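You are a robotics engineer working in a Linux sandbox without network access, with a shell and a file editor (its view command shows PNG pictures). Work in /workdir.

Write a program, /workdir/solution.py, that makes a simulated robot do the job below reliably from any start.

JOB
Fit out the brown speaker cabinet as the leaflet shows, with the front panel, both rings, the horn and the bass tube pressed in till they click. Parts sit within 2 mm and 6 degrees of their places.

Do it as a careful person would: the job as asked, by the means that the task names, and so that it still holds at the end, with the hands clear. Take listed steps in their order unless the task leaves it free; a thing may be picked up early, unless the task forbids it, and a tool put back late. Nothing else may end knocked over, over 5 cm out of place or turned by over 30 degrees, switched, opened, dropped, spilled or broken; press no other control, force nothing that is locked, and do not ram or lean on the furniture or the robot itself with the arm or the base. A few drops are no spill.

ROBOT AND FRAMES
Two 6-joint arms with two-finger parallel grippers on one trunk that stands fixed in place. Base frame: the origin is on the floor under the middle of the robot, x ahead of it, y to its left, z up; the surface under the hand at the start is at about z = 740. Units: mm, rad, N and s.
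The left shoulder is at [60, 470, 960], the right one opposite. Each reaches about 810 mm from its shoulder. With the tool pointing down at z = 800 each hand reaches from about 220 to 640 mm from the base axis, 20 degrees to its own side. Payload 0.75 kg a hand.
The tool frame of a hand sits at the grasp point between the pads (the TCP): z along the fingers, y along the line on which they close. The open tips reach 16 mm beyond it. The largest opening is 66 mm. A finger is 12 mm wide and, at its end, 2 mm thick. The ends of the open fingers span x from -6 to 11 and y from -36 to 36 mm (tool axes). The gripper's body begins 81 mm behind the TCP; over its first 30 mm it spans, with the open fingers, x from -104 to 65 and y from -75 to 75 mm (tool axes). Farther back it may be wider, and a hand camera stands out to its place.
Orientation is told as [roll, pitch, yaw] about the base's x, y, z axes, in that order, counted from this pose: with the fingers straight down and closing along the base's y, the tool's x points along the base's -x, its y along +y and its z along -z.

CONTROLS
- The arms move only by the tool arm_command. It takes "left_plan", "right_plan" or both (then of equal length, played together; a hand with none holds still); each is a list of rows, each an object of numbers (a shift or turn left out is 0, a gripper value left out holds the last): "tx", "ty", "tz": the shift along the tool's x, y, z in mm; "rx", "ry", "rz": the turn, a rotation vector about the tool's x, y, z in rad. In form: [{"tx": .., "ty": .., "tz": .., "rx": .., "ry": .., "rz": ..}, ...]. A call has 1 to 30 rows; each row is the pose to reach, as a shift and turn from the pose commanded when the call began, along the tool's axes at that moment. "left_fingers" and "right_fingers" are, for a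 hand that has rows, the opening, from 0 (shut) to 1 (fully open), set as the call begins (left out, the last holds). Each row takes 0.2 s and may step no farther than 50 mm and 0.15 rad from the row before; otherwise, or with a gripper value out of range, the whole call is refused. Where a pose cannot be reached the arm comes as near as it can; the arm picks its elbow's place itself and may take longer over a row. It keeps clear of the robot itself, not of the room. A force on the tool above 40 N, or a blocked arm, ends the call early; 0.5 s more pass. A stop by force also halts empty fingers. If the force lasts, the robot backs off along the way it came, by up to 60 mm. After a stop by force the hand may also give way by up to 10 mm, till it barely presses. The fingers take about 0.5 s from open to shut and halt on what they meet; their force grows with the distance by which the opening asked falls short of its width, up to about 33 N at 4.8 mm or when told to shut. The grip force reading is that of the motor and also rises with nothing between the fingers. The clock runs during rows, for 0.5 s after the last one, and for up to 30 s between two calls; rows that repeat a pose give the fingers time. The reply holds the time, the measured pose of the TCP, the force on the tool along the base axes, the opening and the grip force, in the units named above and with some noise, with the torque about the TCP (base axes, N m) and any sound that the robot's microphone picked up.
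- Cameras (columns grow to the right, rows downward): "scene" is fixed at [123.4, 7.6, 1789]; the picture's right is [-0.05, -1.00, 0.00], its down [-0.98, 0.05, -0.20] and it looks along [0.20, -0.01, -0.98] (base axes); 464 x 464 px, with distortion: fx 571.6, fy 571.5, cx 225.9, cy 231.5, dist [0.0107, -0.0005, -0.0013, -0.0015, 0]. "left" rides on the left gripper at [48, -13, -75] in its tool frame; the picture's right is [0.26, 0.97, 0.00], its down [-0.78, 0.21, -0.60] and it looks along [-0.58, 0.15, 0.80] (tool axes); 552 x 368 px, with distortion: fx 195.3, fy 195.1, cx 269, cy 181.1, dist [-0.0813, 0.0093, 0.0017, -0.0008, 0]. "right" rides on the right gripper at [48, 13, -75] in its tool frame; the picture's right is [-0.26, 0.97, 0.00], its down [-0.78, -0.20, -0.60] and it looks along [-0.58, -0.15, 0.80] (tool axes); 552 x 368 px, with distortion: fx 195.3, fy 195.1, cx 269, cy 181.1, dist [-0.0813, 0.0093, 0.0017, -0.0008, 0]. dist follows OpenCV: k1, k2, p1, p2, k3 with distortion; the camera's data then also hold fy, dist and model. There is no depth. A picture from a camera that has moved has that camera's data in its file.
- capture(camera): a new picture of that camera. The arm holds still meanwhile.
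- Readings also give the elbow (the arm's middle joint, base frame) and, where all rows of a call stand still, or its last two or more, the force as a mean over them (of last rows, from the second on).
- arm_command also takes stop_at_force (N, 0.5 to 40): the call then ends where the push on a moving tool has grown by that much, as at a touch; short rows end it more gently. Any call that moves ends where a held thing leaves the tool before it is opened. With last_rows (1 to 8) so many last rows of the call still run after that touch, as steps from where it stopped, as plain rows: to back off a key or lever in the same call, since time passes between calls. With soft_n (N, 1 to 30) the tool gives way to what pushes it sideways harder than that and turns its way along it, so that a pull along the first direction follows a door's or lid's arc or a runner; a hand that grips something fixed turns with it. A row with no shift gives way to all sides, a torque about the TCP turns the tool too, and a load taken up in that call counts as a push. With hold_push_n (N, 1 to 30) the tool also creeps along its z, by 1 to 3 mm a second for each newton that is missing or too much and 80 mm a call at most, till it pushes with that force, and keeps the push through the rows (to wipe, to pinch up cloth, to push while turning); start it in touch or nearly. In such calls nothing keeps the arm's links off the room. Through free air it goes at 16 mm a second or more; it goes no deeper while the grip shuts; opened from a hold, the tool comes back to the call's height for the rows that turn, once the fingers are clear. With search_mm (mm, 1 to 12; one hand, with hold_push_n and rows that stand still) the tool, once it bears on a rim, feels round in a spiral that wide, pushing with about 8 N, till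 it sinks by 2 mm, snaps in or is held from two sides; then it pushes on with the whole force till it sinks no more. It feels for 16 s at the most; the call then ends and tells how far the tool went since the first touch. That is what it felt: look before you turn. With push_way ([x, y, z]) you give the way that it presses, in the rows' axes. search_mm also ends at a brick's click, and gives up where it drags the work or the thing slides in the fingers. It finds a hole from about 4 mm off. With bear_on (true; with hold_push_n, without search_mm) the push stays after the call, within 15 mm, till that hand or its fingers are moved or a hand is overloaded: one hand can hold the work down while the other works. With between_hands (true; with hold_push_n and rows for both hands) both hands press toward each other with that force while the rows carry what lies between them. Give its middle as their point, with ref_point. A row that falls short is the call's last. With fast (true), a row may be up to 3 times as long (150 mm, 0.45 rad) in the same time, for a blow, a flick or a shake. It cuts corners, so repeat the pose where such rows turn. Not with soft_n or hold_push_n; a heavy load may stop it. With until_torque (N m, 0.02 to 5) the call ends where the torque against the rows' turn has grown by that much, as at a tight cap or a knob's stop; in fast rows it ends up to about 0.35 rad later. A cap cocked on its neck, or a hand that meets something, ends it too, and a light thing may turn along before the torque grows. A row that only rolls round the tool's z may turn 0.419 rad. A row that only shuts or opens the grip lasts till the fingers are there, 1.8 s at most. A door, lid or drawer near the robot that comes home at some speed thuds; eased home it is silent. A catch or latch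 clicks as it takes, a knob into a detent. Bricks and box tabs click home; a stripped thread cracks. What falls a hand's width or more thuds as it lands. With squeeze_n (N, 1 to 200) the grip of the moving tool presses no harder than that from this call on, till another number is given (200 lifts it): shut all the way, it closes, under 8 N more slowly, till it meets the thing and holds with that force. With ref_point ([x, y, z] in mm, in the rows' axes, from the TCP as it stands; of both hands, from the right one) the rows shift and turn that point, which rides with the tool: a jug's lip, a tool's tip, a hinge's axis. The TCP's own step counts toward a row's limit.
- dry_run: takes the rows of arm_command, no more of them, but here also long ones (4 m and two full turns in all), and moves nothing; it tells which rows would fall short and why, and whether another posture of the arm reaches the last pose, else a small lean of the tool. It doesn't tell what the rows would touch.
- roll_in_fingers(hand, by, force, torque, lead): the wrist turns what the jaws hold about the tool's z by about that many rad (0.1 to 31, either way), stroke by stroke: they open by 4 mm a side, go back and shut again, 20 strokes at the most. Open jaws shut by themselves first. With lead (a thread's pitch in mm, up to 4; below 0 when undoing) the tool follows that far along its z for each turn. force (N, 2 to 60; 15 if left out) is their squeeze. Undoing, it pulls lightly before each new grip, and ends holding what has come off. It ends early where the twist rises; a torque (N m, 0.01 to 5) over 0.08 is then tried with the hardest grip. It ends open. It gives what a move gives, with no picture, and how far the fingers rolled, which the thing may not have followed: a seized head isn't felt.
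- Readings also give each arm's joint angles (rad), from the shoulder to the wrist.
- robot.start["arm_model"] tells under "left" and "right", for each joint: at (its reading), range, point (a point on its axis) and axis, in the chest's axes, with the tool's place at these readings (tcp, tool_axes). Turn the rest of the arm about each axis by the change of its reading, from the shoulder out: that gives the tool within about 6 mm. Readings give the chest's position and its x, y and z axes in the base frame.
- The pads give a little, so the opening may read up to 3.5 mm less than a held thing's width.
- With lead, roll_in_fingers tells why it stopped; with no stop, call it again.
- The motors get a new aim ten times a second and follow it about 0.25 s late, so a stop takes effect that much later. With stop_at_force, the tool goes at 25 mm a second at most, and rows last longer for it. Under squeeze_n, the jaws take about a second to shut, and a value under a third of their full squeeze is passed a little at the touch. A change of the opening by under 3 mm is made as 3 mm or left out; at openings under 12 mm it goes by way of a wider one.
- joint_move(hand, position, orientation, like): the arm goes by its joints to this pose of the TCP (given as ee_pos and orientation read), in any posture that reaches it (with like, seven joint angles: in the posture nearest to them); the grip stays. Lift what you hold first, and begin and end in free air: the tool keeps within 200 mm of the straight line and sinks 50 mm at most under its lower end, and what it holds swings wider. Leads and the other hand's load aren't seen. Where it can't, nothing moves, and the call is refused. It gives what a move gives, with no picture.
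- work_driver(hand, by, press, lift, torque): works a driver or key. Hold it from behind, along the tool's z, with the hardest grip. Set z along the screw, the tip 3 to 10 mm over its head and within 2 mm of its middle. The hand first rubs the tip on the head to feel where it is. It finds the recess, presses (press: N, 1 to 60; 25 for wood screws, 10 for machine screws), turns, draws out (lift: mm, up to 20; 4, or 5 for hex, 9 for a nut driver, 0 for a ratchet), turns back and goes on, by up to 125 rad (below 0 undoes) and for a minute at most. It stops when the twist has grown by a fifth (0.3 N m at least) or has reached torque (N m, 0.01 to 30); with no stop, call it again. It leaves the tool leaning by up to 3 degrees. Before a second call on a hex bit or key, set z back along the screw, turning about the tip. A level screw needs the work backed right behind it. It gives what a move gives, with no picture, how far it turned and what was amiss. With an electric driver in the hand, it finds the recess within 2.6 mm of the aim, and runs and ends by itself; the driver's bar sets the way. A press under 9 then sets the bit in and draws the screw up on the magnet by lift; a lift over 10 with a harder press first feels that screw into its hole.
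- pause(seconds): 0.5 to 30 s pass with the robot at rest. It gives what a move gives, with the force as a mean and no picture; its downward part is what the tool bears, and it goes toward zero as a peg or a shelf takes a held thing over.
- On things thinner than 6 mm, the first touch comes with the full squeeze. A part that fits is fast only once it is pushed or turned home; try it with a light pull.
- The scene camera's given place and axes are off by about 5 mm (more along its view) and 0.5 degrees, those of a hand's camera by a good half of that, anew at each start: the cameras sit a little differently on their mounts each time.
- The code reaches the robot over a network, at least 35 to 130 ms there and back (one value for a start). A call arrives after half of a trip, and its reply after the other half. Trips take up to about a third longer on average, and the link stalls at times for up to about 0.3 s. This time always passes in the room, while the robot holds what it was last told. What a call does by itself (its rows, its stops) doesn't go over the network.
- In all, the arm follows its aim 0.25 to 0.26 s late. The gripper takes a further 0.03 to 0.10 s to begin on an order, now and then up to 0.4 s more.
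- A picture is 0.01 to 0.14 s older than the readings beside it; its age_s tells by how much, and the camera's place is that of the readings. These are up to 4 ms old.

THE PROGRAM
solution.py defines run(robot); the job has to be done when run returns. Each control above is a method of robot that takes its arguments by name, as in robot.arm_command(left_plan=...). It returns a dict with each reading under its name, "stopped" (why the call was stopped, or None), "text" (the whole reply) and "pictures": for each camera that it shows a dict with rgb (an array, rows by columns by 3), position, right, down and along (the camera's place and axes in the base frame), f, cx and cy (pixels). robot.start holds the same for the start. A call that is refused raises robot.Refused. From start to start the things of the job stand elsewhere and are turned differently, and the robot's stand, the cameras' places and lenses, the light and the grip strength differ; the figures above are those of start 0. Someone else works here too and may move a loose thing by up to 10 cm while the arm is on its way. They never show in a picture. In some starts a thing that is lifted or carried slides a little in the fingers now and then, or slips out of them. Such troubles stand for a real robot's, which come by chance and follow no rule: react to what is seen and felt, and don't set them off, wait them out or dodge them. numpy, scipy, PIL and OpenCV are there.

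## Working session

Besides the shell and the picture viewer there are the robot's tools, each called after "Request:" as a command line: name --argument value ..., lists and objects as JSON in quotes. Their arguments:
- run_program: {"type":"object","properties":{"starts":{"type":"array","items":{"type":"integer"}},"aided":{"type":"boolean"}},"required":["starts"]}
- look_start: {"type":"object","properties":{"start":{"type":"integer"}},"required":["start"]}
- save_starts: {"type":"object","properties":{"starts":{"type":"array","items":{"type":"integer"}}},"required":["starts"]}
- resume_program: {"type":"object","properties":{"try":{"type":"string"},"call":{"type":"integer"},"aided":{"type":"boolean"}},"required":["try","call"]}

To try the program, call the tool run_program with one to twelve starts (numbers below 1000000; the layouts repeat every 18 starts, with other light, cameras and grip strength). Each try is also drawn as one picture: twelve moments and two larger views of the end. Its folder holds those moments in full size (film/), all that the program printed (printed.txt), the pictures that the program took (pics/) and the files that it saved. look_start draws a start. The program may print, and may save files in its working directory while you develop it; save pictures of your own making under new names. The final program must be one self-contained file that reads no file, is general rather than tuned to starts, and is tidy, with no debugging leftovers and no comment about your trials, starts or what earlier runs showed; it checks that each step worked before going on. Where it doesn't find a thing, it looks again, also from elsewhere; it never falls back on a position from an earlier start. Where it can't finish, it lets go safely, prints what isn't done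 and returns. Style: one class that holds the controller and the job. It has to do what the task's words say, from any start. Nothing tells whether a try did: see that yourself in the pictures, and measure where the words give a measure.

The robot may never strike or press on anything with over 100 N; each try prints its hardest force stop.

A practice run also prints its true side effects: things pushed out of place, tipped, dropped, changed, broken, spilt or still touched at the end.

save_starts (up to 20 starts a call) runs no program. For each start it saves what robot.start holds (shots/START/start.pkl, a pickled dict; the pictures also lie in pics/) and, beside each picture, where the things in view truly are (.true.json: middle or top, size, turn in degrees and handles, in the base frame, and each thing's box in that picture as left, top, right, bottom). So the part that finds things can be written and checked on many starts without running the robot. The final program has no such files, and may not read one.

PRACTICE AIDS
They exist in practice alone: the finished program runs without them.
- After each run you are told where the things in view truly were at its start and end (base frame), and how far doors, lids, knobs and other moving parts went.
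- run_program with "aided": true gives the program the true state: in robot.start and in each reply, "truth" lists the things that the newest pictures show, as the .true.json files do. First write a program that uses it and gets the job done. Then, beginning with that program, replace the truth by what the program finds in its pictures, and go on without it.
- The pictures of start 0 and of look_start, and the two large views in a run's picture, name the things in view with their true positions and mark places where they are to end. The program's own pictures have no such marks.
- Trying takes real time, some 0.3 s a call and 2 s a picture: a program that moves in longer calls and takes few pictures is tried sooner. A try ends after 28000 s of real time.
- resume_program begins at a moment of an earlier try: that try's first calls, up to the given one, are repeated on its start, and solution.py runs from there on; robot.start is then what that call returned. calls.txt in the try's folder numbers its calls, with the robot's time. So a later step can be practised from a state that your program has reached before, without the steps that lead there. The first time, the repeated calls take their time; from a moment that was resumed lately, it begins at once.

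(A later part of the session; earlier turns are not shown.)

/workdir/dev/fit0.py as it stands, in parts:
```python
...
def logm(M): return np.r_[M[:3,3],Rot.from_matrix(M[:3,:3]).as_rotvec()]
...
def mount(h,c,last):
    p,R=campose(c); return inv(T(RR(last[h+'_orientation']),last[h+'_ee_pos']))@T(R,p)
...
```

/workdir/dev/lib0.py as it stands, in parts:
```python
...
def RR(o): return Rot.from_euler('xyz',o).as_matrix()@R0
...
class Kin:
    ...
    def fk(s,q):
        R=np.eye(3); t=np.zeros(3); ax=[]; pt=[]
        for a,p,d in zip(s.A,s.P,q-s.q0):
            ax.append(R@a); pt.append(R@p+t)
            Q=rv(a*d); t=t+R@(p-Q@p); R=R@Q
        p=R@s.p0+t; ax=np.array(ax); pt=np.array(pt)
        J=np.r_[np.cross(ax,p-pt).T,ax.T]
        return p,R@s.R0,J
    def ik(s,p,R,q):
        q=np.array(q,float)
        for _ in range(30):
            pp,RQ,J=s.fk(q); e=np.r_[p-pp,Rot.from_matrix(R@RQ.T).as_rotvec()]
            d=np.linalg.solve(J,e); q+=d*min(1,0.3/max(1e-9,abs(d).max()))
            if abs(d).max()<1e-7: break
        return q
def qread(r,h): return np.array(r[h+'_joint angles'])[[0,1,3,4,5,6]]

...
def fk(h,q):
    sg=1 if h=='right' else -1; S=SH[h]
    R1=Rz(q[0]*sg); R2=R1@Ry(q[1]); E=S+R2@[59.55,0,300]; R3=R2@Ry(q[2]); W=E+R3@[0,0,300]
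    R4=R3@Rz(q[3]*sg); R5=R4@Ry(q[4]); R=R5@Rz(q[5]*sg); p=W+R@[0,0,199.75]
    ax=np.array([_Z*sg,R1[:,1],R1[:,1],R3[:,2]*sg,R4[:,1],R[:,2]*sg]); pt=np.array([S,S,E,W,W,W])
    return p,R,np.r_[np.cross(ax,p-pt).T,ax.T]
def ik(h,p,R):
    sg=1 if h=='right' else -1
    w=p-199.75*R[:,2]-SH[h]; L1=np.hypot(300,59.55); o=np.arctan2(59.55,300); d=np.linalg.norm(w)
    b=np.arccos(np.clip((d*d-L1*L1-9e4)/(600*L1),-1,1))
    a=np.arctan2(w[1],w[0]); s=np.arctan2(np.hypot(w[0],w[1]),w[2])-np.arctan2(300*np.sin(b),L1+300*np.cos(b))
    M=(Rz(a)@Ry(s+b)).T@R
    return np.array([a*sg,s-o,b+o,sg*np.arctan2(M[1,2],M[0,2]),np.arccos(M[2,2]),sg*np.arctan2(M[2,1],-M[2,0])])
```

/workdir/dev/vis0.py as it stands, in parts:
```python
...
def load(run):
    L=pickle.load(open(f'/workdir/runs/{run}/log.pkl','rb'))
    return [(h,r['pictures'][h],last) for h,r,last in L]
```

View /workdir/tmp/a.png

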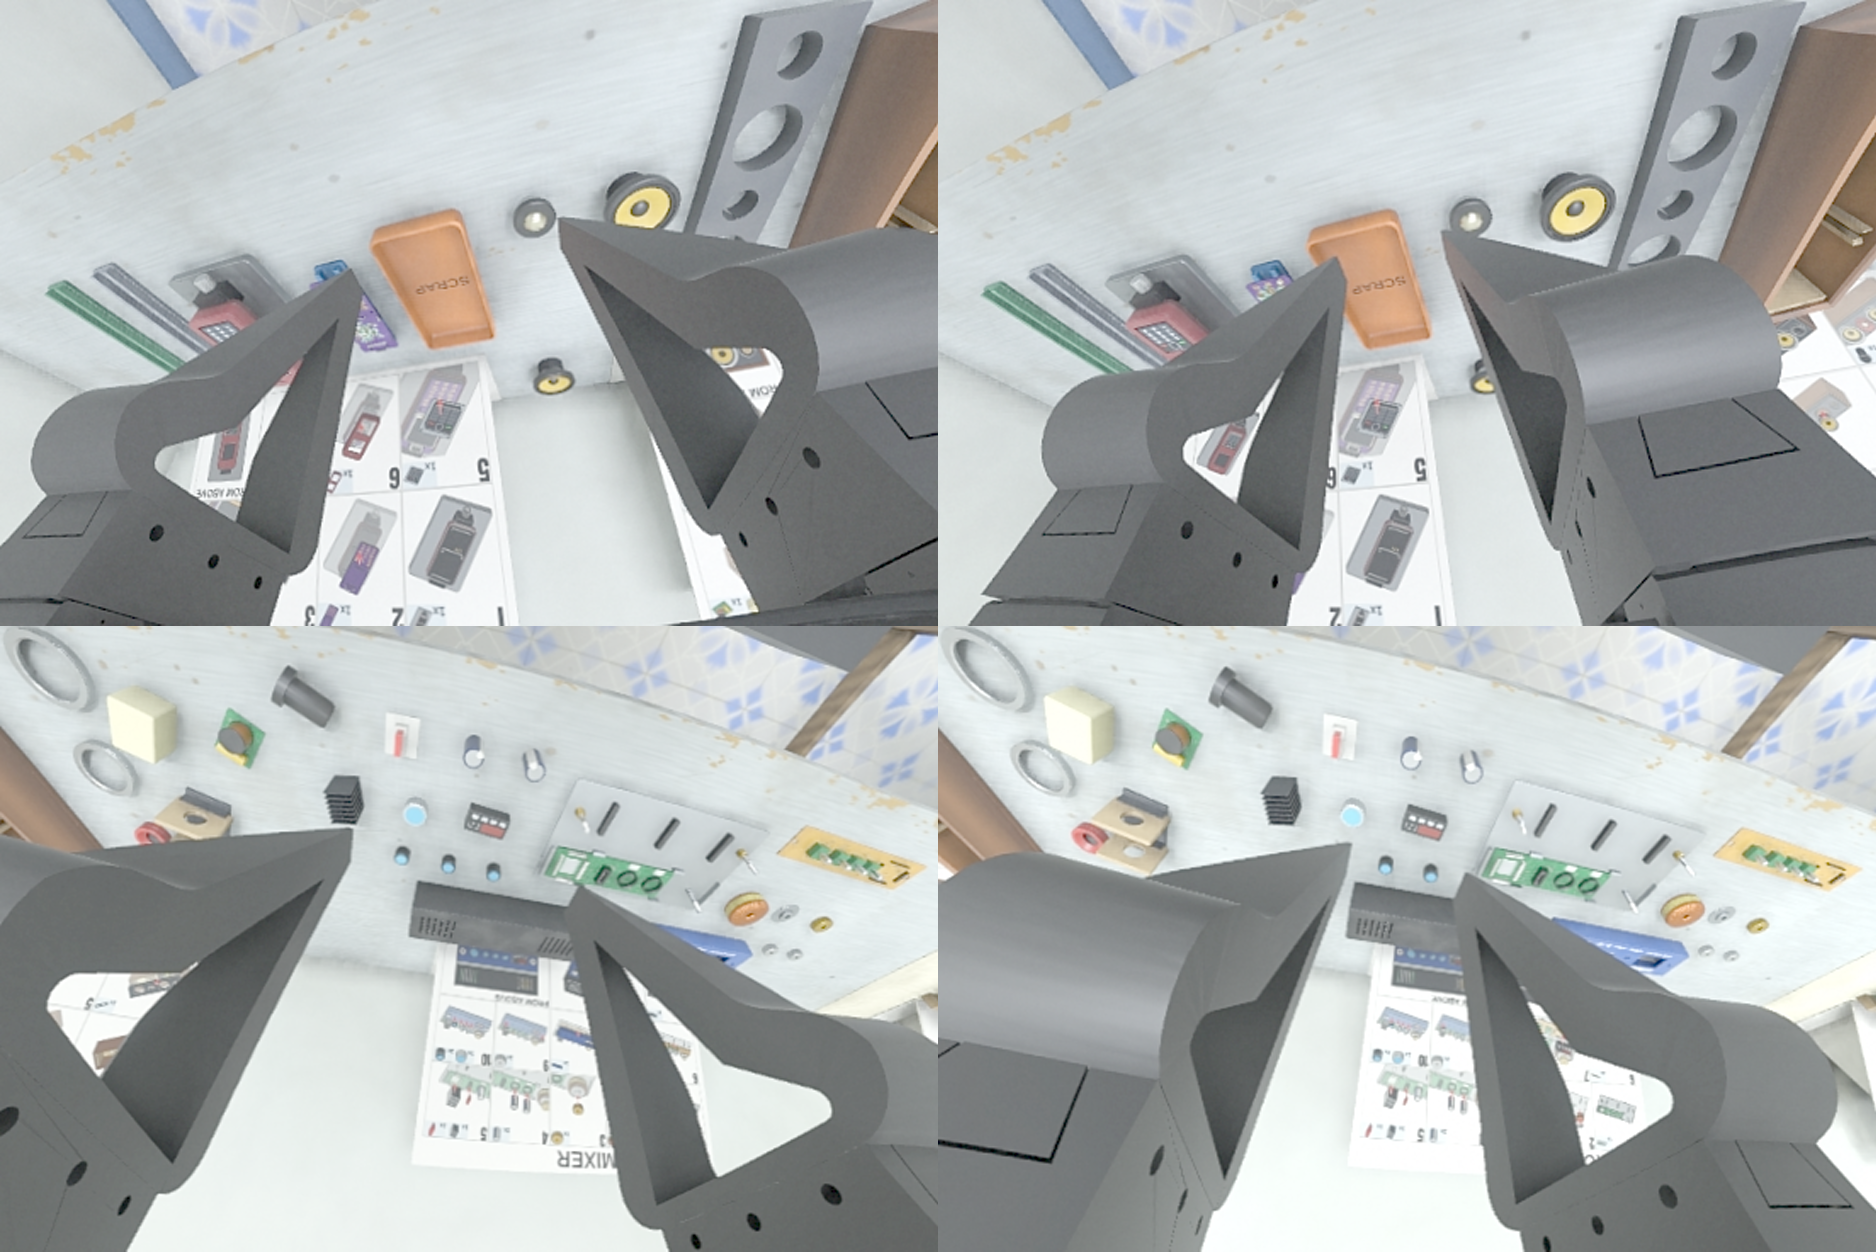

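```bash
cd /workdir; python3 tmp/s2.py 2>&1 | head -20; cat > tmp/k1.py <<'E'
import sys; sys.path.insert(0,'/workdir/dev')
from lib0 import *
start,D=pickle.load(open('runs/005_start1/dyn.pkl','rb'))
E=[];TA=[]
for tag,h,(p,R),r in D:
    q=ik(h,np.array(r[h+'_ee_pos']),RR(r[h+'_orientation'])); qc=ik(h,p,R); J=fk(h,q)[2].copy(); J[:3]/=1000
    tau=J.T@np.r_[r[h+'_ft_force'],r[h+'_ft_torque']]
    print(f'{tag:10s}',h[0],(q).round(2),((qc-q)*1000).round(1),tau.round(2),r['stopped'] or '')
    E.append(qc-q);TA.append(tau)
E
python3 tmp/k1.py | cut -c1-190 | awk 'NR%2==0'
```

```text
[0.001 0.002 0.003 0.003 0.003 0.003]
[0.244 0.295 0.253 0.001 0.001 0.001]
[0.338 0.205 0.194 0.001 0.001 0.001]
(0, 0, 0) rms [0.362 0.548 0.205 0.392 0.3   0.285] [0.391 0.613 0.23  0.37  0.292 0.174]
 world [-2.461 -7.719  5.947 -0.021 -0.012 -0.007 -0.025]
  off [ 0.67  0.3  -0.27 -3.25  1.11  3.32] mount [ 2.   1.9 -2.9] [-0.02  0.23  0.03] 
  sag [ 0.  0.  0. -0. -0.  0.] lash [-0. -0.  0. -0.  0. -0.] gain [-0. -0. -0.  0. -0.  0.]
  off [ 1.34  0.29 -0.68 -1.66 -1.1  -2.51] mount [-4.3 -0.8  4.3] [-0.18  0.1   0.02] 
  sag [0. 0. 0. 0. 0. 0.] lash [0. 0. 0. 0. 0. 0.] gain [0. 0. 0. 0. 0. 0.]
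(1, 0, 0) rms [0.359 0.54  0.207 0.399 0.312 0.272] [0.39  0.578 0.214 0.36  0.276 0.166]
 world [-2.199 -7.846  5.426 -0.022 -0.012 -0.007 -0.025]
  off [ 0.65  0.47 -0.08 -3.27  1.06  3.32] mount [ 1.9  1.9 -3. ] [-0.03  0.23  0.03] 
  sag [ 0.   -0.1  -0.41 -0.04 -0.24  0.  ] lash [ 0.  0. -0. -0.  0. -0.] gain [-0. -0. -0. -0.  0. -0.]
  off [ 1.32  0.79 -1.08 -1.66 -1.14 -2.53] mount [-4.4 -0.8  4.4] [-0.18  0.09  0.02] 
  sag [ 0.   -0.38  0.8   0.02 -0.15  0.  ] lash [0. 0. 0. 0. 0. 0.] gain [0. 0. 0. 0. 0. 0.]
(1, 1, 0) rms [0.359 0.536 0.205 0.402 0.305 0.278] [0.354 0.557 0.221 0.357 0.292 0.17 ]
 world [-2.048 -7.938  5.188 -0.022 -0.012 -0.007 -0.025]
  off [ 0.63  0.51 -0.04 -3.27  1.02  3.33] mount [ 1.9  1.8 -3. ] [-0.02  0.23  0.03] 
  sag [-0.   -0.12 -0.49 -0.04 -0.2  -0.  ] lash [-0.   -0.    0.    0.01  0.02  0.03] gain [ 0.  0. -0.  0. -0.  0.]
  off [ 1.32  0.97 -1.12 -1.66 -1.11 -2.54] mount [-4.4 -0.7  4.6] [-0.17  0.09  0.02] 
home       r [ 0.69  0.3   1.69 -0.    1.14  0.69] [  6.7   8.3  11.4   2.9 -10.3   7.5] [ 0.08 -0.41 -0.53  0.02 -0.14 -0.04] 
j0         r [ 0.76  0.3   1.7  -0.01  1.13  0.7 ] [-2.6  7.3  5.3  7.8 -4.1  4.1] [ 0.06 -0.45 -0.57 -0.03 -0.18 -0.05] 
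j0         r [ 0.74  0.3   1.7  -0.01  1.13  0.7 ] [-3.1  5.3  4.3  6.4 -2.7  5.2] [ 0.1  -0.36  0.09 -0.04  0.25 -0.03] 
j0         r [ 0.73  0.3   1.7  -0.01  1.13  0.7 ] [-5.9  4.2  3.8  6.8  2.5  1.2] [ 0.41 -0.    0.18  0.14  0.09 -0.04] 
j0         r [ 0.63  0.3   1.7  -0.01  1.13  0.7 ] [-6.   2.3  5.7  7.1 -0.3  1. ] [-0.36 -0.22 -0.27 -0.15 -0.07 -0.03] 
j0         r [ 0.68  0.3   1.7  -0.01  1.13  0.7 ] [ 4.5  2.2  4.3  5.2 -4.  -2.7] [-0.32  0.16  0.66 -0.12  0.42  0.02] 
j1         r [ 0.7   0.38  1.7  -0.    1.13  0.7 ] [ 3.6  8.5  3.8  4.7 -0.1 -2.4] [-0.01 -0.43 -0.03  0.    0.17  0.01] 
j1         r [ 0.7   0.37  1.7  -0.    1.13  0.7 ] [  3.6 -17.    5.3   4.2   1.   -0.4] [-0.07 -0.03 -1.27 -0.12 -0.82 -0.03] 
j1         r [ 0.7   0.36  1.7  -0.01  1.13  0.7 ] [  3.9 -19.2   3.6   7.5  -0.6  -2.9] [ 0.07  0.66 -0.27  0.03 -0.51 -0.04] 
j1         r [ 0.7   0.32  1.7  -0.01  1.13  0.7 ] [  3.9 -13.    3.8   6.2   1.8  -1.7] [-0.24  0.06 -1.17 -0.05 -0.81  0.07] 
j1         r [ 0.7   0.26  1.7  -0.01  1.13  0.7 ] [ 3.2 11.6  2.1  5.7  3.5 -3.4] [-0.32 -0.63 -0.19 -0.11  0.16  0.05] 
j1         r [ 0.7   0.3   1.71 -0.01  1.13  0.7 ] [ 2.8  9.8  0.   5.5 -0.9 -3.5] [-0.25 -0.98 -0.19 -0.16  0.36 -0.04] 
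j2         r [ 0.7   0.3   1.78 -0.01  1.12  0.71] [  1.6   9.9 -19.1   7.2   7.3  -5.7] [-0.35  0.63  1.38 -0.19  0.67 -0.02] 
j2         r [ 0.7   0.3   1.76 -0.01  1.13  0.7 ] [  2.4   7.4 -11.3   6.5  -0.3  -3. ] [0.01 0.05 1.19 0.09 0.8  0.05] 
j2         r [ 0.7   0.3   1.73 -0.01  1.13  0.71] [ 2.   5.4 -8.5  6.   0.2 -4.5] [ 0.22  0.51  1.47  0.1   0.79 -0.01] 
j2         r [ 0.7   0.3   1.64 -0.01  1.13  0.7 ] [  2.3   4.6 -13.8   6.7   1.4  -3.1] [-0.24  0.37  1.14 -0.11  0.62 -0.07] 
j2         r [ 0.7   0.3   1.68 -0.    1.13  0.7 ] [ 1.7  4.6  5.9  4.8  2.5 -2.1] [ 0.26 -0.28 -0.68  0.15 -0.33  0.05] 
j3         r [0.7  0.3  1.7  0.07 1.13 0.7 ] [ 1.6  4.8  6.7 11.5 -3.7 -1.5] [-0.05 -0.38 -0.33 -0.02 -0.05  0.  ] 
j3         r [0.7  0.3  1.7  0.05 1.13 0.7 ] [ 1.7  4.3  4.4  3.1  0.2 -1.8] [-0.15 -0.47 -0.57 -0.02 -0.15  0.03] 
j3         r [0.7  0.3  1.7  0.03 1.13 0.7 ] [1.7 4.2 2.4 0.3 1.9 0.2] [ 0.09 -0.21  0.34  0.15  0.32  0.07] 
j3         r [ 0.7   0.3   1.7  -0.    1.13  0.7 ] [ 1.4  4.   2.6  2.5  0.6 -1.6] [-0.1  -0.24 -0.35 -0.01 -0.09  0.01] 
j3         r [ 0.7   0.3   1.7  -0.05  1.13  0.71] [ 1.6  4.1  2.1 11.3 -2.  -4.7] [-0.08 -0.31  0.14 -0.08  0.27 -0.03] 
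j3         r [ 0.7   0.3   1.7  -0.01  1.13  0.71] [ 0.6  4.   1.9  8.1 -0.3 -6.9] [0.12 0.35 0.82 0.03 0.39 0.01] 
j4         r [ 0.7   0.31  1.7  -0.01  1.2   0.7 ] [ 1.6  2.1  4.2  7.  -6.8 -3.3] [0.23 0.2  0.58 0.13 0.33 0.03] 
j4         r [ 0.7   0.3   1.7  -0.01  1.17  0.71] [ 1.1  2.8  2.2  6.3 -1.4 -5.2] [ 0.13  0.19  0.37  0.07  0.18 -0.01] 
j4         r [ 0.7   0.31  1.7  -0.01  1.15  0.71] [ 1.4  1.6  3.2  5.7 -5.  -4.9] [-0.02 -0.01  0.42 -0.03  0.32 -0.03] 
j4         r [ 0.7   0.31  1.7  -0.01  1.05  0.71] [ 0.9  1.7  2.5  7.1 -4.2 -4.8] [-0.45 -0.72 -0.42 -0.18  0.05 -0.02] 
j4         r [ 0.7   0.31  1.7  -0.01  1.11  0.71] [ 0.8  1.   2.   7.5 -1.1 -5.3] [ 0.31 -0.09  0.23  0.12  0.18 -0.05] 
j5         r [ 0.7   0.31  1.7  -0.01  1.13  0.78] [1.1 1.  1.7 7.7 0.2 2.8] [ 0.17  0.29  0.92  0.09  0.48 -0.03] 
j5         r [ 0.7   0.3   1.71 -0.01  1.12  0.77] [  1.1   2.4  -0.4   5.3   5.9 -14.2] [-0.09  0.11  0.04  0.02  0.01  0.04] 
j5         r [ 0.7   0.31  1.7  -0.01  1.13  0.74] [ 0.7  1.4  0.8  5.6 -4.1 -6.6] [0.11 0.31 0.74 0.09 0.36 0.06] 
j5         r [ 0.7   0.31  1.7  -0.    1.13  0.71] [ 1.   0.7  2.2  2.4 -3.5 -9. ] [0.08 0.49 0.91 0.1  0.37 0.05] 
j5         r [ 0.7   0.31  1.7  -0.01  1.13  0.65] [ 0.2  1.2  1.5  6.2 -1.9  6.5] [-0.14 -0.2   0.21 -0.1   0.22 -0.05] 
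j5         r [ 0.7   0.31  1.7  -0.    1.13  0.69] [0.4 1.  1.1 4.9 3.3 7.2] [-0.44 -0.01 -0.39 -0.24 -0.24 -0.05] 
pause      r [ 0.7   0.31  1.7  -0.01  1.13  0.7 ] [-0.2  0.4  0.9  6.7  2.8  2. ] [-0.29 -0.04 -0.15 -0.1  -0.09 -0.02] 
rand       r [ 0.72  0.39  1.71 -0.33  1.21  0.03] [  6.5   9.6   4.6   1.4   1.  -13.9] [-0.05 -0.3  -0.72 -0.07 -0.32  0.07] 
rand       r [ 0.51  0.44  1.47 -0.09  1.5   0.43] [ -4.    7.1 -11.9  -2.3   8.2  -9.5] [0.09 0.4  1.59 0.14 0.93 0.04] 
rand       r [0.47 0.29 1.68 0.31 1.26 0.08] [ -8.  -15.3  -4.5  11.2   2.8  -9.1] [-0.03  0.47  0.33 -0.11 -0.03  0.02] 
rand       r [ 0.76  0.39  1.49 -0.    1.35  1.12] [ -1.4  15.4 -28.4   4.7  14.6  -2.5] [ 0.11  0.46  1.64  0.04  0.97 -0.04] 
rand       r [0.73 0.3  1.68 0.22 1.31 1.51] [ 6.   6.4 -8.3 12.6  6.2  7. ] [ 0.33  0.41  1.75 -0.14  1.01 -0.06] 
rand       r [0.59 0.13 2.07 0.02 0.81 0.23] [ -5.5  12.5 -13.5   2.1   6.4  -9.6] [0.36 0.47 1.71 0.09 0.87 0.02] 
rand       r [ 0.82  0.4   1.56 -0.08  1.24 -0.15] [ -2.5  12.5 -22.6  16.5  14.4  -9.7] [0.05 0.41 1.41 0.11 0.82 0.07] 
rand       r [ 0.64  0.16  1.93  0.29  0.81 -0.02] [  5.  -15.   10.7  13.   -4.7  -9.4] [-0.41  0.03 -1.37 -0.02 -0.88  0.02] 
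rand       r [0.85 0.18 1.84 0.02 0.94 1.37] [  1.4 -18.8   9.4   7.4  -2.9   4.3] [-0.4  -0.05 -1.35 -0.17 -0.86 -0.03] 
rand       r [0.75 0.37 1.64 0.16 1.41 1.65] [ -1.3 -17.9  12.2   8.2   1.4   2. ] [-0.49 -0.1  -1.25 -0.19 -0.91 -0.05] 
rand       r [ 0.74  0.12  1.89 -0.14  1.06  1.32] [ 3.5 -7.9 -0.2 -0.8  2.2 -0.6] [-0.13  0.07 -1.17 -0.18 -0.82 -0.05] 
rand       r [0.61 0.52 1.41 0.01 1.4  0.35] [  4.5  14.1 -16.9   7.1   9.5  -4. ] [-0.27  0.6   1.58 -0.14  0.91  0.02] 
rand       r [ 0.7   0.38  1.72  0.22  1.   -0.07] [  3.  -15.3  12.6   9.9  -5.7 -15.3] [-0.42 -0.12 -1.31  0.01 -0.82  0.07] 
x          r [ 0.56  0.15  2.49 -0.01  0.48  0.57] [ -2.1  16.1   6.1   8.9  -2.5 -11.9] [ 0.04 -0.72 -0.7  -0.02 -0.16 -0.01] 
press      r [ 0.56  0.26  2.5  -0.01  0.37  0.56] [-1.  10.8  2.5  8.2  4.8 -6.5] [-0.02 -0.53 -0.4  -0.03 -0.05 -0.02] 
press      r [ 0.55  0.26  2.5  -0.03  0.36  0.54] [0. 0. 0. 0. 0. 0.] [ 0.23 -0.92  0.02  0.03  0.19 -0.05] stopped in row 3 (right hand): the force on the tool passed its limit at 62 N (th
press      r [0.55 0.26 2.5  0.   0.36 0.54] [0. 0. 0. 0. 0. 0.] [-0.4  -1.05 -0.61 -0.08 -0.04  0.02] stopped in row 3 (right hand): the force on the tool passed its limit at 48 N (the read
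press      r [0.54 0.26 2.5  0.02 0.36 0.51] [0. 0. 0. 0. 0. 0.] [-0.21 -1.33 -0.82 -0.12 -0.11 -0.05] stopped in row 3 (right hand): the force on the tool passed its limit at 49 N (the read
press      r [0.54 0.26 2.5  0.03 0.35 0.49] [0. 0. 0. 0. 0. 0.] [-0.14 -0.59 -0.18 -0.1   0.07 -0.04] stopped in row 3 (right hand): the force on the tool passed its limit at 52 N (the read
press      r [ 0.55  0.1   2.49 -0.01  0.56  0.55] [  4.5 -12.7  -8.2   5.6   8.5  -0.2] [ 0.1   0.9   0.88 -0.06  0.17 -0.08] 
```

```bash
cd /workdir; python3 - <<'E'
import sys; sys.path.insert(0,'/workdir/dev')
from fit0 import *
L=pickle.load(open('runs/006_start10/log.pkl','rb'))
for h,r,last in L[:12]:
    print(h,list(r.keys()) if h!='scene' else '', r.get('right_ee_pos'),r.get('right_orientation'),'|',last['right_ee_pos'],last['right_orientation'],last['right_joint angles'])
print(L[5][1]['text']); print({k:v for k,v in L[5][1]['pictures'][L[5][0]].items() if k!='rgb'})
print('---- idle left arm')
for h,r,last in L[12:45:2]: print(last['clock'],last['left_ee_pos'],last['left_orientation'],last['left_joint angles'],last['left_elbow'],last['left_width'],last['left_ft_force'])
for s in range(0,18,3):
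    S=pickle.load(open(f'shots/{s}/start.pkl','rb'))
    for h in('left','right'): print(s,h,logm(mount(h,S['pictures'][h],S)).round(4), S[h+'_joint angles'],np.round(S['arm_model'][h]['at'],5))
E
```

```text
right ['stopped', 'text', 'taken', 'pictures'] None None | [302.2, -398.4, 902.3] [0.012, -0.199, -0.005] [0.33, -0.312, 0.0, 2.47, -0.073, 0.796, 0.38]
right ['stopped', 'text', 'taken', 'pictures'] None None | [302.0, -398.9, 902.7] [0.011, -0.201, -0.007] [0.33, -0.316, 0.0, 2.47, -0.079, 0.796, 0.386]
right ['stopped', 'text', 'taken', 'pictures'] None None | [302.0, -397.6, 902.4] [0.016, -0.201, -0.005] [0.33, -0.316, 0.0, 2.471, -0.07, 0.792, 0.379]
right ['stopped', 'text', 'taken', 'pictures'] None None | [302.0, -398.1, 902.4] [0.014, -0.203, -0.007] [0.33, -0.318, 0.0, 2.471, -0.075, 0.792, 0.382]
right ['stopped', 'text', 'taken', 'pictures'] None None | [301.9, -398.3, 902.4] [0.012, -0.203, -0.006] [0.332, -0.318, 0.0, 2.473, -0.077, 0.792, 0.382]
left ['stopped', 'text', 'taken', 'pictures'] None None | [297.2, -398.3, 900.5] [0.01, -0.003, -0.002] [0.286, -0.208, 0.0, 2.363, 0.01, 0.979, 0.281]
left ['stopped', 'text', 'taken', 'pictures'] None None | [297.6, -398.2, 900.8] [0.01, -0.005, -0.002] [0.286, -0.208, 0.0, 2.363, 0.01, 0.979, 0.281]
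left ['stopped', 'text', 'taken', 'pictures'] None None | [297.8, -398.2, 901.0] [0.01, -0.005, -0.002] [0.286, -0.208, 0.0, 2.361, 0.01, 0.981, 0.281]
left ['stopped', 'text', 'taken', 'pictures'] None None | [298.1, -398.2, 901.1] [0.01, -0.005, -0.002] [0.286, -0.208, 0.0, 2.361, 0.01, 0.981, 0.281]
left ['stopped', 'text', 'taken', 'pictures'] None None | [298.3, -398.3, 901.4] [0.012, -0.007, -0.002] [0.286, -0.208, 0.0, 2.36, 0.01, 0.981, 0.279]
right ['stopped', 'text', 'taken', 'pictures'] None None | [435.3, -95.1, 848.4] [-0.407, 0.002, 1.098] [0.932, 0.693, 0.0, 1.292, -0.447, 1.131, 0.023]
right ['stopped', 'text', 'taken', 'pictures'] None None | [423.8, -121.0, 907.2] [0.129, -0.129, 1.011] [0.7, 0.517, 0.0, 1.351, 0.175, 1.196, -0.377]
taken
{'position': array([ 188.3,  388.2, 1064.3]), 'right': array([-0.25 ,  0.966, -0.068]), 'down': array([0.636, 0.216, 0.741]), 'along': array([ 0.73 ,  0.142, -0.668]), 'f': 195.3, 'cx': 269.0, 'cy': 181.1, 'fy': 195.1, 'dist': array([-0.081,  0.009,  0.002, -0.001,  0.   ]), 'model': 'radial', 'age_s': 0.071}
---- idle left arm
32.0 [247.8, 400.3, 998.9] [-0.012, -0.006, -0.005] [0.346, -0.52, 0.0, 2.264, 0.01, 1.388, 0.339] [-32.0, 503.0, 1249.9] 65.8 [-1.4, -0.4, -1.6]
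37.9 [248.4, 400.1, 999.3] [-0.014, -0.007, -0.003] [0.346, -0.518, 0.0, 2.262, 0.01, 1.389, 0.339] [-31.1, 503.1, 1250.0] 65.8 [-1.5, -1.3, -1.3]
40.2 [248.5, 400.1, 999.4] [-0.014, -0.009, -0.003] [0.344, -0.518, 0.0, 2.26, 0.01, 1.389, 0.339] [-31.1, 503.1, 1250.0] 65.8 [-1.3, -0.5, -0.8]
44.3 [248.7, 400.0, 999.6] [-0.014, -0.009, -0.003] [0.344, -0.518, 0.0, 2.26, 0.01, 1.389, 0.337] [-31.1, 503.1, 1250.0] 65.8 [0.0, -0.1, -0.4]
50.2 [248.7, 400.0, 999.6] [-0.014, -0.009, -0.003] [0.344, -0.518, 0.0, 2.258, 0.01, 1.389, 0.337] [-31.1, 503.1, 1250.0] 65.8 [-0.3, 0.8, -0.1]
58.1 [248.8, 400.0, 999.8] [-0.014, -0.009, -0.003] [0.344, -0.518, 0.0, 2.258, 0.012, 1.389, 0.337] [-31.1, 503.1, 1250.0] 65.8 [-0.7, 1.0, -0.7]
63.4 [248.9, 400.0, 999.8] [-0.016, -0.009, -0.003] [0.344, -0.518, 0.0, 2.258, 0.012, 1.389, 0.337] [-31.1, 503.1, 1250.0] 65.8 [0.3, 0.3, -0.4]
73.0 [249.0, 400.0, 999.8] [-0.016, -0.009, -0.003] [0.342, -0.518, 0.0, 2.258, 0.012, 1.389, 0.337] [-31.1, 503.1, 1250.0] 65.8 [-0.2, 0.3, 0.1]
80.3 [249.0, 400.0, 999.8] [-0.016, -0.009, -0.003] [0.342, -0.518, 0.0, 2.258, 0.012, 1.389, 0.337] [-31.1, 502.0, 1250.0] 65.8 [-0.4, 0.2, -0.1]
82.4 [249.0, 400.0, 999.8] [-0.016, -0.009, -0.003] [0.342, -0.518, 0.0, 2.258, 0.012, 1.389, 0.337] [-31.1, 502.0, 1250.0] 65.8 [-0.7, -0.3, 0.3]
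89.5 [249.0, 400.0, 999.8] [-0.016, -0.009, -0.003] [0.342, -0.517, 0.0, 2.257, 0.012, 1.389, 0.337] [-31.1, 502.0, 1250.0] 65.8 [-0.1, -0.1, 0.6]
96.4 [249.0, 400.0, 999.8] [-0.016, -0.009, -0.003] [0.342, -0.517, 0.0, 2.257, 0.012, 1.389, 0.337] [-31.1, 502.0, 1250.0] 65.8 [-0.2, 0.6, 1.8]
101.7 [249.0, 400.0, 999.8] [-0.016, -0.009, -0.003] [0.342, -0.517, 0.0, 2.257, 0.012, 1.389, 0.337] [-31.1, 502.0, 1250.0] 65.8 [-0.7, -0.6, 0.7]
105.8 [249.0, 400.0, 999.8] [-0.016, -0.009, -0.003] [0.342, -0.517, 0.0, 2.257, 0.012, 1.389, 0.337] [-31.1, 502.0, 1250.0] 65.8 [-1.1, -0.5, 0.2]
112.5 [249.0, 400.0, 999.8] [-0.016, -0.009, -0.003] [0.342, -0.517, 0.0, 2.257, 0.012, 1.389, 0.337] [-31.1, 502.0, 1250.0] 65.8 [0.1, 0.2, 0.5]
120.3 [249.0, 400.0, 999.7] [-0.016, -0.009, -0.003] [0.342, -0.517, 0.0, 2.257, 0.012, 1.389, 0.337] [-31.1, 502.0, 1250.0] 65.8 [0.0, -0.2, 0.1]
122.6 [249.1, 400.0, 999.7] [-0.016, -0.009, -0.003] [0.342, -0.517, 0.0, 2.257, 0.012, 1.389, 0.337] [-31.1, 502.0, 1250.0] 65.8 [-0.4, -0.5, 0.9]
0 left [ 48.386 -11.989 -75.485  -0.546  -0.419   1.264] [0.691, 0.066, 0.0, 1.613, 0.0, 1.484, 0.688] [0.691 0.066 0.    1.613 0.001 1.484 0.688]
0 right [ 47.945  13.386 -74.689  -0.45   -0.583   1.759] [0.951, 0.499, 0.0, 1.173, 0.002, 1.492, 0.942] [0.951 0.499 0.    1.173 0.001 1.493 0.943]
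3 left [ 47.5   -12.982 -75.36   -0.546  -0.417   1.264] [0.887, 0.195, 0.0, 1.414, 0.002, 1.555, 0.883] [0.887 0.195 0.    1.414 0.001 1.555 0.883]
3 right [ 47.934  12.388 -74.823  -0.45   -0.581   1.76 ] [0.759, 0.34, 0.0, 1.422, 0.002, 1.4, 0.752] [0.759 0.341 0.    1.423 0.001 1.4   0.753]
6 left [ 48.358 -12.272 -74.844  -0.543  -0.418   1.264] [0.925, 0.393, 0.0, 1.115, 0.0, 1.655, 0.92] [0.925 0.393 0.    1.116 0.    1.655 0.92 ]
6 right [ 48.306  13.069 -74.409  -0.449  -0.583   1.758] [0.339, 0.143, 0.0, 1.539, 0.002, 1.478, 0.335] [0.339 0.142 0.    1.539 0.001 1.479 0.335]
9 left [ 47.569 -13.051 -75.303  -0.543  -0.418   1.264] [0.934, 0.429, 0.0, 1.199, 0.0, 1.539, 0.929] [0.934 0.429 0.    1.199 0.001 1.539 0.929]
9 right [ 47.631  12.47  -74.416  -0.447  -0.583   1.76 ] [0.449, 0.068, 0.0, 1.559, 0.0, 1.536, 0.445] [ 0.449  0.069  0.     1.558 -0.001  1.536  0.445]
12 left [ 48.718 -13.405 -75.794  -0.542  -0.419   1.264] [0.911, 0.318, 0.0, 1.278, 0.0, 1.569, 0.906] [ 0.91   0.318  0.     1.278 -0.     1.57   0.906]
12 right [ 48.218  11.764 -73.689  -0.447  -0.583   1.757] [0.735, 0.23, 0.0, 1.44, 0.0, 1.494, 0.73] [0.734 0.23  0.    1.441 0.    1.495 0.73 ]
15 left [ 48.275 -13.465 -75.395  -0.542  -0.419   1.263] [1.052, 0.274, 0.0, 1.216, 0.002, 1.672, 1.051] [1.053 0.274 0.    1.217 0.001 1.673 1.051]
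15 right [ 48.521  12.194 -74.638  -0.447  -0.583   1.758] [0.592, 0.185, 0.0, 1.531, 0.0, 1.447, 0.586] [0.591 0.186 0.    1.53  0.    1.447 0.587]
```

```bash
cd /workdir; cat > solution.py <<'E'
import sys; sys.path.insert(0,'/workdir/dev')
from lib0 import *
def run(robot):
    h='right'; D=[]
    R=RR([0,0,0.5]); p=np.array([400,-300,900.])
    r=robot.joint_move(hand=h,position=list(p),orientation=[0,0,0.5]); print(r['text'])
    cmd=[p,R]; q0=ik(h,p,R)
    def rec(tag,r):
        q=ik(h,np.array(r[h+'_ee_pos']),RR(r[h+'_orientation'])); D.append((tag,ik(h,*cmd),q,r)); return q
    def go(tag,qs,**kw):
        rows=[]
        for q in qs:
            pp,RQ,_=fk(h,q); rows.append(dict(zip(('tx','ty','tz','rx','ry','rz'),map(float,np.r_[cmd[1].T@(pp-cmd[0]),Rot.from_matrix(cmd[1].T@RQ).as_rotvec()]))))
        r=robot.arm_command(**{h+'_plan':rows},**kw); cmd[:]=pp,RQ; return rec(tag,r)
    rec('jm',r)
    for i in range(8): rec('pause',robot.pause(seconds=0.5))
    for i in range(10): go('zero1',[q0])
    for i in range(6): go('zero5',[q0]*5)
    for i in range(6): go('fing',[q0],right_fingers=[.3,1][i%2])
    for i in range(3): rec('pause',robot.pause(seconds=0.5))
    for k in list(range(1,13))+list(range(11,-13,-1))+list(range(-11,1)):
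        go('stair',[q0+k*np.array([.002,.003,.003,.002,.002,.002])])
    for j in(3,4):
        for k in list(range(1,7))+list(range(5,-7,-1))+list(range(-5,1)):
            go(f'j{j}',[q0+k*.002*np.eye(6)[j]])
    for i in range(4):
        go('big',[q0+(-1)**i*.1*np.ones(6)*t*.5 for t in(-1,-.3,.3,1)])
        for k in range(3): rec('pause',robot.pause(seconds=0.5))
    pickle.dump((q0,D),open('d.pkl','wb'))
E
```

```text
(no output)
```

Request:
run_program --starts '[1]'

```text
start 1: the program crashed; ended at 117 s after 131 calls; force stops 0; side effects: none; picture: runs/007_start1/film.png
truly, at the start (base frame, mm): brown speaker cabinet middle [404.0, -158.0, 771.0], turned -94.0 degrees; green crossover board middle [326.0, 110.0, 751.0], turned -36.0 degrees; foam block middle [403.0, 51.0, 758.0], turned -66.0 degrees; cabinet brace middle [461.0, 40.0, 768.0], turned -90.0 degrees; cabinet brace middle [509.0, 40.0, 768.0], turned -90.0 degrees; woofer middle [320.0, -409.0, 756.0], turned 57.0 degrees; woofer middle [414.0, -375.0, 756.0], turned 90.0 degrees; tweeter middle [582.0, -308.0, 752.0], turned -97.0 degrees; grey front panel middle [390.0, -273.0, 748.0], turned -87.0 degrees; silver trim ring middle [329.0, -50.0, 745.0], turned -95.0 degrees; silver trim ring middle [414.0, -40.0, 745.0], turned -84.0 degrees; red tweeter horn middle [497.0, -71.0, 747.0], turned -87.0 degrees; black bass tube middle [488.0, 127.0, 754.0], turned 176.0 degrees; speaker leaflet middle [604.0, -49.0, 887.0], turned -90.0 degrees; orange scrap tray middle [445.0, -500.0, 751.0], turned -90.0 degrees; brace stand middle [485.0, 40.0, 748.0], turned -90.0 degrees
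truly, at the end (base frame, mm): brown speaker cabinet middle [404.0, -158.0, 771.0], turned -94.0 degrees; green crossover board middle [326.0, 110.0, 751.0], turned -36.0 degrees; foam block middle [403.0, 51.0, 758.0], turned -66.0 degrees; cabinet brace middle [461.0, 40.0, 768.0], turned -90.0 degrees; cabinet brace middle [509.0, 40.0, 768.0], turned -90.0 degrees; woofer middle [320.0, -409.0, 756.0], turned 57.0 degrees; woofer middle [414.0, -375.0, 756.0], turned 90.0 degrees; tweeter middle [582.0, -308.0, 752.0], turned -97.0 degrees; grey front panel middle [390.0, -273.0, 748.0], turned -87.0 degrees; silver trim ring middle [329.0, -50.0, 745.0], turned -95.0 degrees; silver trim ring middle [414.0, -40.0, 745.0], turned -84.0 degrees; red tweeter horn middle [497.0, -71.0, 747.0], turned -87.0 degrees; black bass tube middle [488.0, 127.0, 754.0], turned 176.0 degrees; orange scrap tray middle [445.0, -500.0, 751.0], turned -90.0 degrees; speaker leaflet middle [604.0, -49.0, 887.0], turned -90.0 degrees; corroded phone board middle [456.0, -590.0, 755.0], turned -90.0 degrees
clock: 1.2
left_ee_pos: [285.7, 42.2, 1041.2]
left_orientation: [0.021, 0.012, -0.005]
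left_ft_force: [0.5, -3.0, 1.4]
left_ft_torque: [0.05, -0.04, -0.02]
left_width: 65.9
left_gripper_force: 0.1
left_joint angles: [1.084, 0.48, 0.0, 0.949, 0.002, 1.737, 1.079]
left_elbow: [149.0, 301.0, 1197.9]
right_ee_pos: [397.8, -299.2, 889.9]
right_orientation: [0.002, 0.032, 0.497]
right_ft_force: [3.4, 1.2, -1.2]
right_ft_torque: [-0.05, -0.01, -0.03]
right_width: 65.9
right_gripper_force: 0.0
right_joint angles: [0.468, 0.223, 0.0, 1.869, 0.002, 1.08, -0.031]
right_elbow: [171.0, -414.0, 1239.0]
chest position: [0.1, 0.1, 960.0]
chest axes: [[1.0, 0.0, 0.0], [0.0, 1.0, 0.0], [0.0, 0.0, 1.0]]
Traceback (most recent call last):
  File "solution.py", line 27, in run
    go('big',[q0+(-1)**i*.1*np.ones(6)*t*.5 for t in(-1,-.3,.3,1)])
    ~~^^^^^^^^^^^^^^^^^^^^^^^^^^^^^^^^^^^^^^^^^^^^^^^^^^^^^^^^^^^^^
  File "solution.py", line 14, in go
    r=robot.arm_command(**{h+'_plan':rows},**kw); cmd[:]=pp,RQ; return rec(tag,r)
Refused: row 1 steps farther than a row can; nothing moved
```

```bash
cd /workdir; sed -i "s/go('big',.*/go('big',[q0+(-1)**i*.04*np.ones(6)*t for t in(-.7,-.3,.3,.7,1)])/; s/; print(r\['text'\])//" solution.py; head -c 600 runs/007_start1/calls.txt
```

```text
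1 1.2 s joint_move
2 2.4 s pause
3 3.5 s pause
4 4.6 s pause
5 5.7 s pause
6 6.8 s pause
7 7.9 s pause
8 9.0 s pause
9 10.2 s pause
10 11.0 s arm_command
11 11.8 s arm_command
12 12.6 s arm_command
13 13.4 s arm_command
14 14.2 s arm_command
15 15.0 s arm_command
16 15.8 s arm_command
17 16.6 s arm_command
18 17.6 s arm_command
19 18.4 s arm_command
20 20.0 s arm_command
21 21.6 s arm_command
22 23.2 s arm_command
23 24.8 s arm_command
24 26.4 s arm_command
25 28.1 s arm_command
26 29.1 s arm_command
27 30.1 s arm_command
28 31.3 s arm_command
29 32.3 s arm_command
30 33.5 s arm_command
31 34.
```

Request:
run_program --starts '[1]'

```text
start 1: the program ran to its end; ended at 137 s after 146 calls; force stops 0; side effects: none; picture: runs/008_start1/film.png
truly, at the start (base frame, mm): brown speaker cabinet middle [404.0, -158.0, 771.0], turned -94.0 degrees; green crossover board middle [326.0, 110.0, 751.0], turned -36.0 degrees; foam block middle [403.0, 51.0, 758.0], turned -66.0 degrees; cabinet brace middle [461.0, 40.0, 768.0], turned -90.0 degrees; cabinet brace middle [509.0, 40.0, 768.0], turned -90.0 degrees; woofer middle [320.0, -409.0, 756.0], turned 57.0 degrees; woofer middle [414.0, -375.0, 756.0], turned 90.0 degrees; tweeter middle [582.0, -308.0, 752.0], turned -97.0 degrees; grey front panel middle [390.0, -273.0, 748.0], turned -87.0 degrees; silver trim ring middle [329.0, -50.0, 745.0], turned -95.0 degrees; silver trim ring middle [414.0, -40.0, 745.0], turned -84.0 degrees; red tweeter horn middle [497.0, -71.0, 747.0], turned -87.0 degrees; black bass tube middle [488.0, 127.0, 754.0], turned 176.0 degrees; speaker leaflet middle [604.0, -49.0, 887.0], turned -90.0 degrees; orange scrap tray middle [445.0, -500.0,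 751.0], turned -90.0 degrees; brace stand middle [485.0, 40.0, 748.0], turned -90.0 degrees
truly, at the end (base frame, mm): brown speaker cabinet middle [404.0, -158.0, 771.0], turned -94.0 degrees; green crossover board middle [326.0, 110.0, 751.0], turned -36.0 degrees; foam block middle [403.0, 51.0, 758.0], turned -66.0 degrees; cabinet brace middle [461.0, 40.0, 768.0], turned -90.0 degrees; cabinet brace middle [509.0, 40.0, 768.0], turned -90.0 degrees; woofer middle [320.0, -409.0, 756.0], turned 57.0 degrees; woofer middle [414.0, -375.0, 756.0], turned 90.0 degrees; tweeter middle [582.0, -308.0, 752.0], turned -97.0 degrees; grey front panel middle [390.0, -273.0, 748.0], turned -87.0 degrees; silver trim ring middle [329.0, -50.0, 745.0], turned -95.0 degrees; silver trim ring middle [414.0, -40.0, 745.0], turned -84.0 degrees; red tweeter horn middle [497.0, -71.0, 747.0], turned -87.0 degrees; black bass tube middle [488.0, 127.0, 754.0], turned 176.0 degrees; orange scrap tray middle [445.0, -500.0, 751.0], turned -90.0 degrees; speaker leaflet middle [604.0, -49.0, 887.0], turned -90.0 degrees; corroded phone board middle [456.0, -590.0, 755.0], turned -90.0 degrees
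```

```bash
cd /workdir; python3 - <<'E'
import sys; sys.path.insert(0,'/workdir/dev')
from lib0 import *
import glob
q0,D=pickle.load(open(sorted(glob.glob('runs/*/d.pkl'))[-1],'rb'))
import matplotlib; matplotlib.use('Agg'); import matplotlib.pyplot as plt
f,a=plt.subplots(6,1,figsize=(16,13))
C=np.array([d[1]-q0 for d in D])*1e3;Q=np.array([d[2]-q0 for d in D])*1e3; Jr=np.array([qread(d[3],'right')-q0 for d in D])*1e3
for j in range(6):
    a[j].plot(C[:,j],'.-');a[j].plot(Q[:,j],'.-');a[j].plot(Jr[:,j],'.',ms=3);a[j].grid()
for i,d in enumerate(D):
    if i==0 or d[0]!=D[i-1][0]: a[0].text(i,25,d[0])
plt.tight_layout();plt.savefig('tmp/a.png',dpi=100)
E
```

```text
Traceback (most recent call last):
  File "<stdin>", line 5, in <module>
ModuleNotFoundError: No module named 'matplotlib'
```

```bash
cd /workdir; cat > dev/plot.py <<'E'
import numpy as np,cv2
def plot(panels,f='/workdir/tmp/a.png',W=1500,H=190,marks=()):
    ims=[]
    for title,series in panels:
        im=np.full((H,W,3),255,np.uint8); S=[s if isinstance(s,tuple) else (np.arange(len(s)),s) for s in series]
        X=np.concatenate([s[0] for s in S]);Y=np.concatenate([s[1] for s in S]); lo,hi=Y.min(),Y.max()+1e-9
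        fx=lambda x:(40+(x-X.min())/(np.ptp(X)+1e-9)*(W-50)); fy=lambda y:(H-10-(y-lo)/(hi-lo)*(H-25))
        st=10**np.floor(np.log10((hi-lo)/3)); st*=5 if (hi-lo)/st>20 else 2 if (hi-lo)/st>10 else 1
        for g in np.arange(np.ceil(lo/st),hi/st)*st:
            cv2.line(im,(40,int(fy(g))),(W,int(fy(g))),(225,)*3); cv2.putText(im,f'{g:g}',(0,int(fy(g))+4),0,.38,(0,0,0))
        for x,t in marks: cv2.line(im,(int(fx(x)),0),(int(fx(x)),H),(200,)*3); cv2.putText(im,t,(int(fx(x))+2,H-3),0,.38,(0,0,0))
        for (x,y),c in zip(S,[(200,80,0),(0,0,220),(0,150,0),(150,0,150),(0,150,150),(0,0,0)]):
            P=np.c_[fx(x),fy(y)].astype(np.int32); cv2.polylines(im,[P],False,c,1,cv2.LINE_AA)
            for p in P: cv2.circle(im,tuple(p),2,c,-1)
        cv2.putText(im,title,(45,12),0,.45,(0,0,0)); ims.append(im)
    cv2.imwrite(f,np.vstack(ims))
E
python3 - <<'E'
import sys; sys.path.insert(0,'/workdir/dev')
from lib0 import *
from plot import plot
import glob
q0,D=pickle.load(open(sorted(glob.glob('runs/*/d.pkl'))[-1],'rb'))
C=np.array([d[1]-q0 for d in D])*1e3;Q=np.array([d[2]-q0 for d in D])*1e3; Jr=np.array([qread(d[3],'right')-q0 for d in D])*1e3
plot([(f'j{j}',[C[:,j],Q[:,j],Jr[:,j]]) for j in range(6)],marks=[(i,d[0]) for i,d in enumerate(D) if i==0 or d[0]!=D[i-1][0]],H=220)
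E
```

```text
(no output)
```

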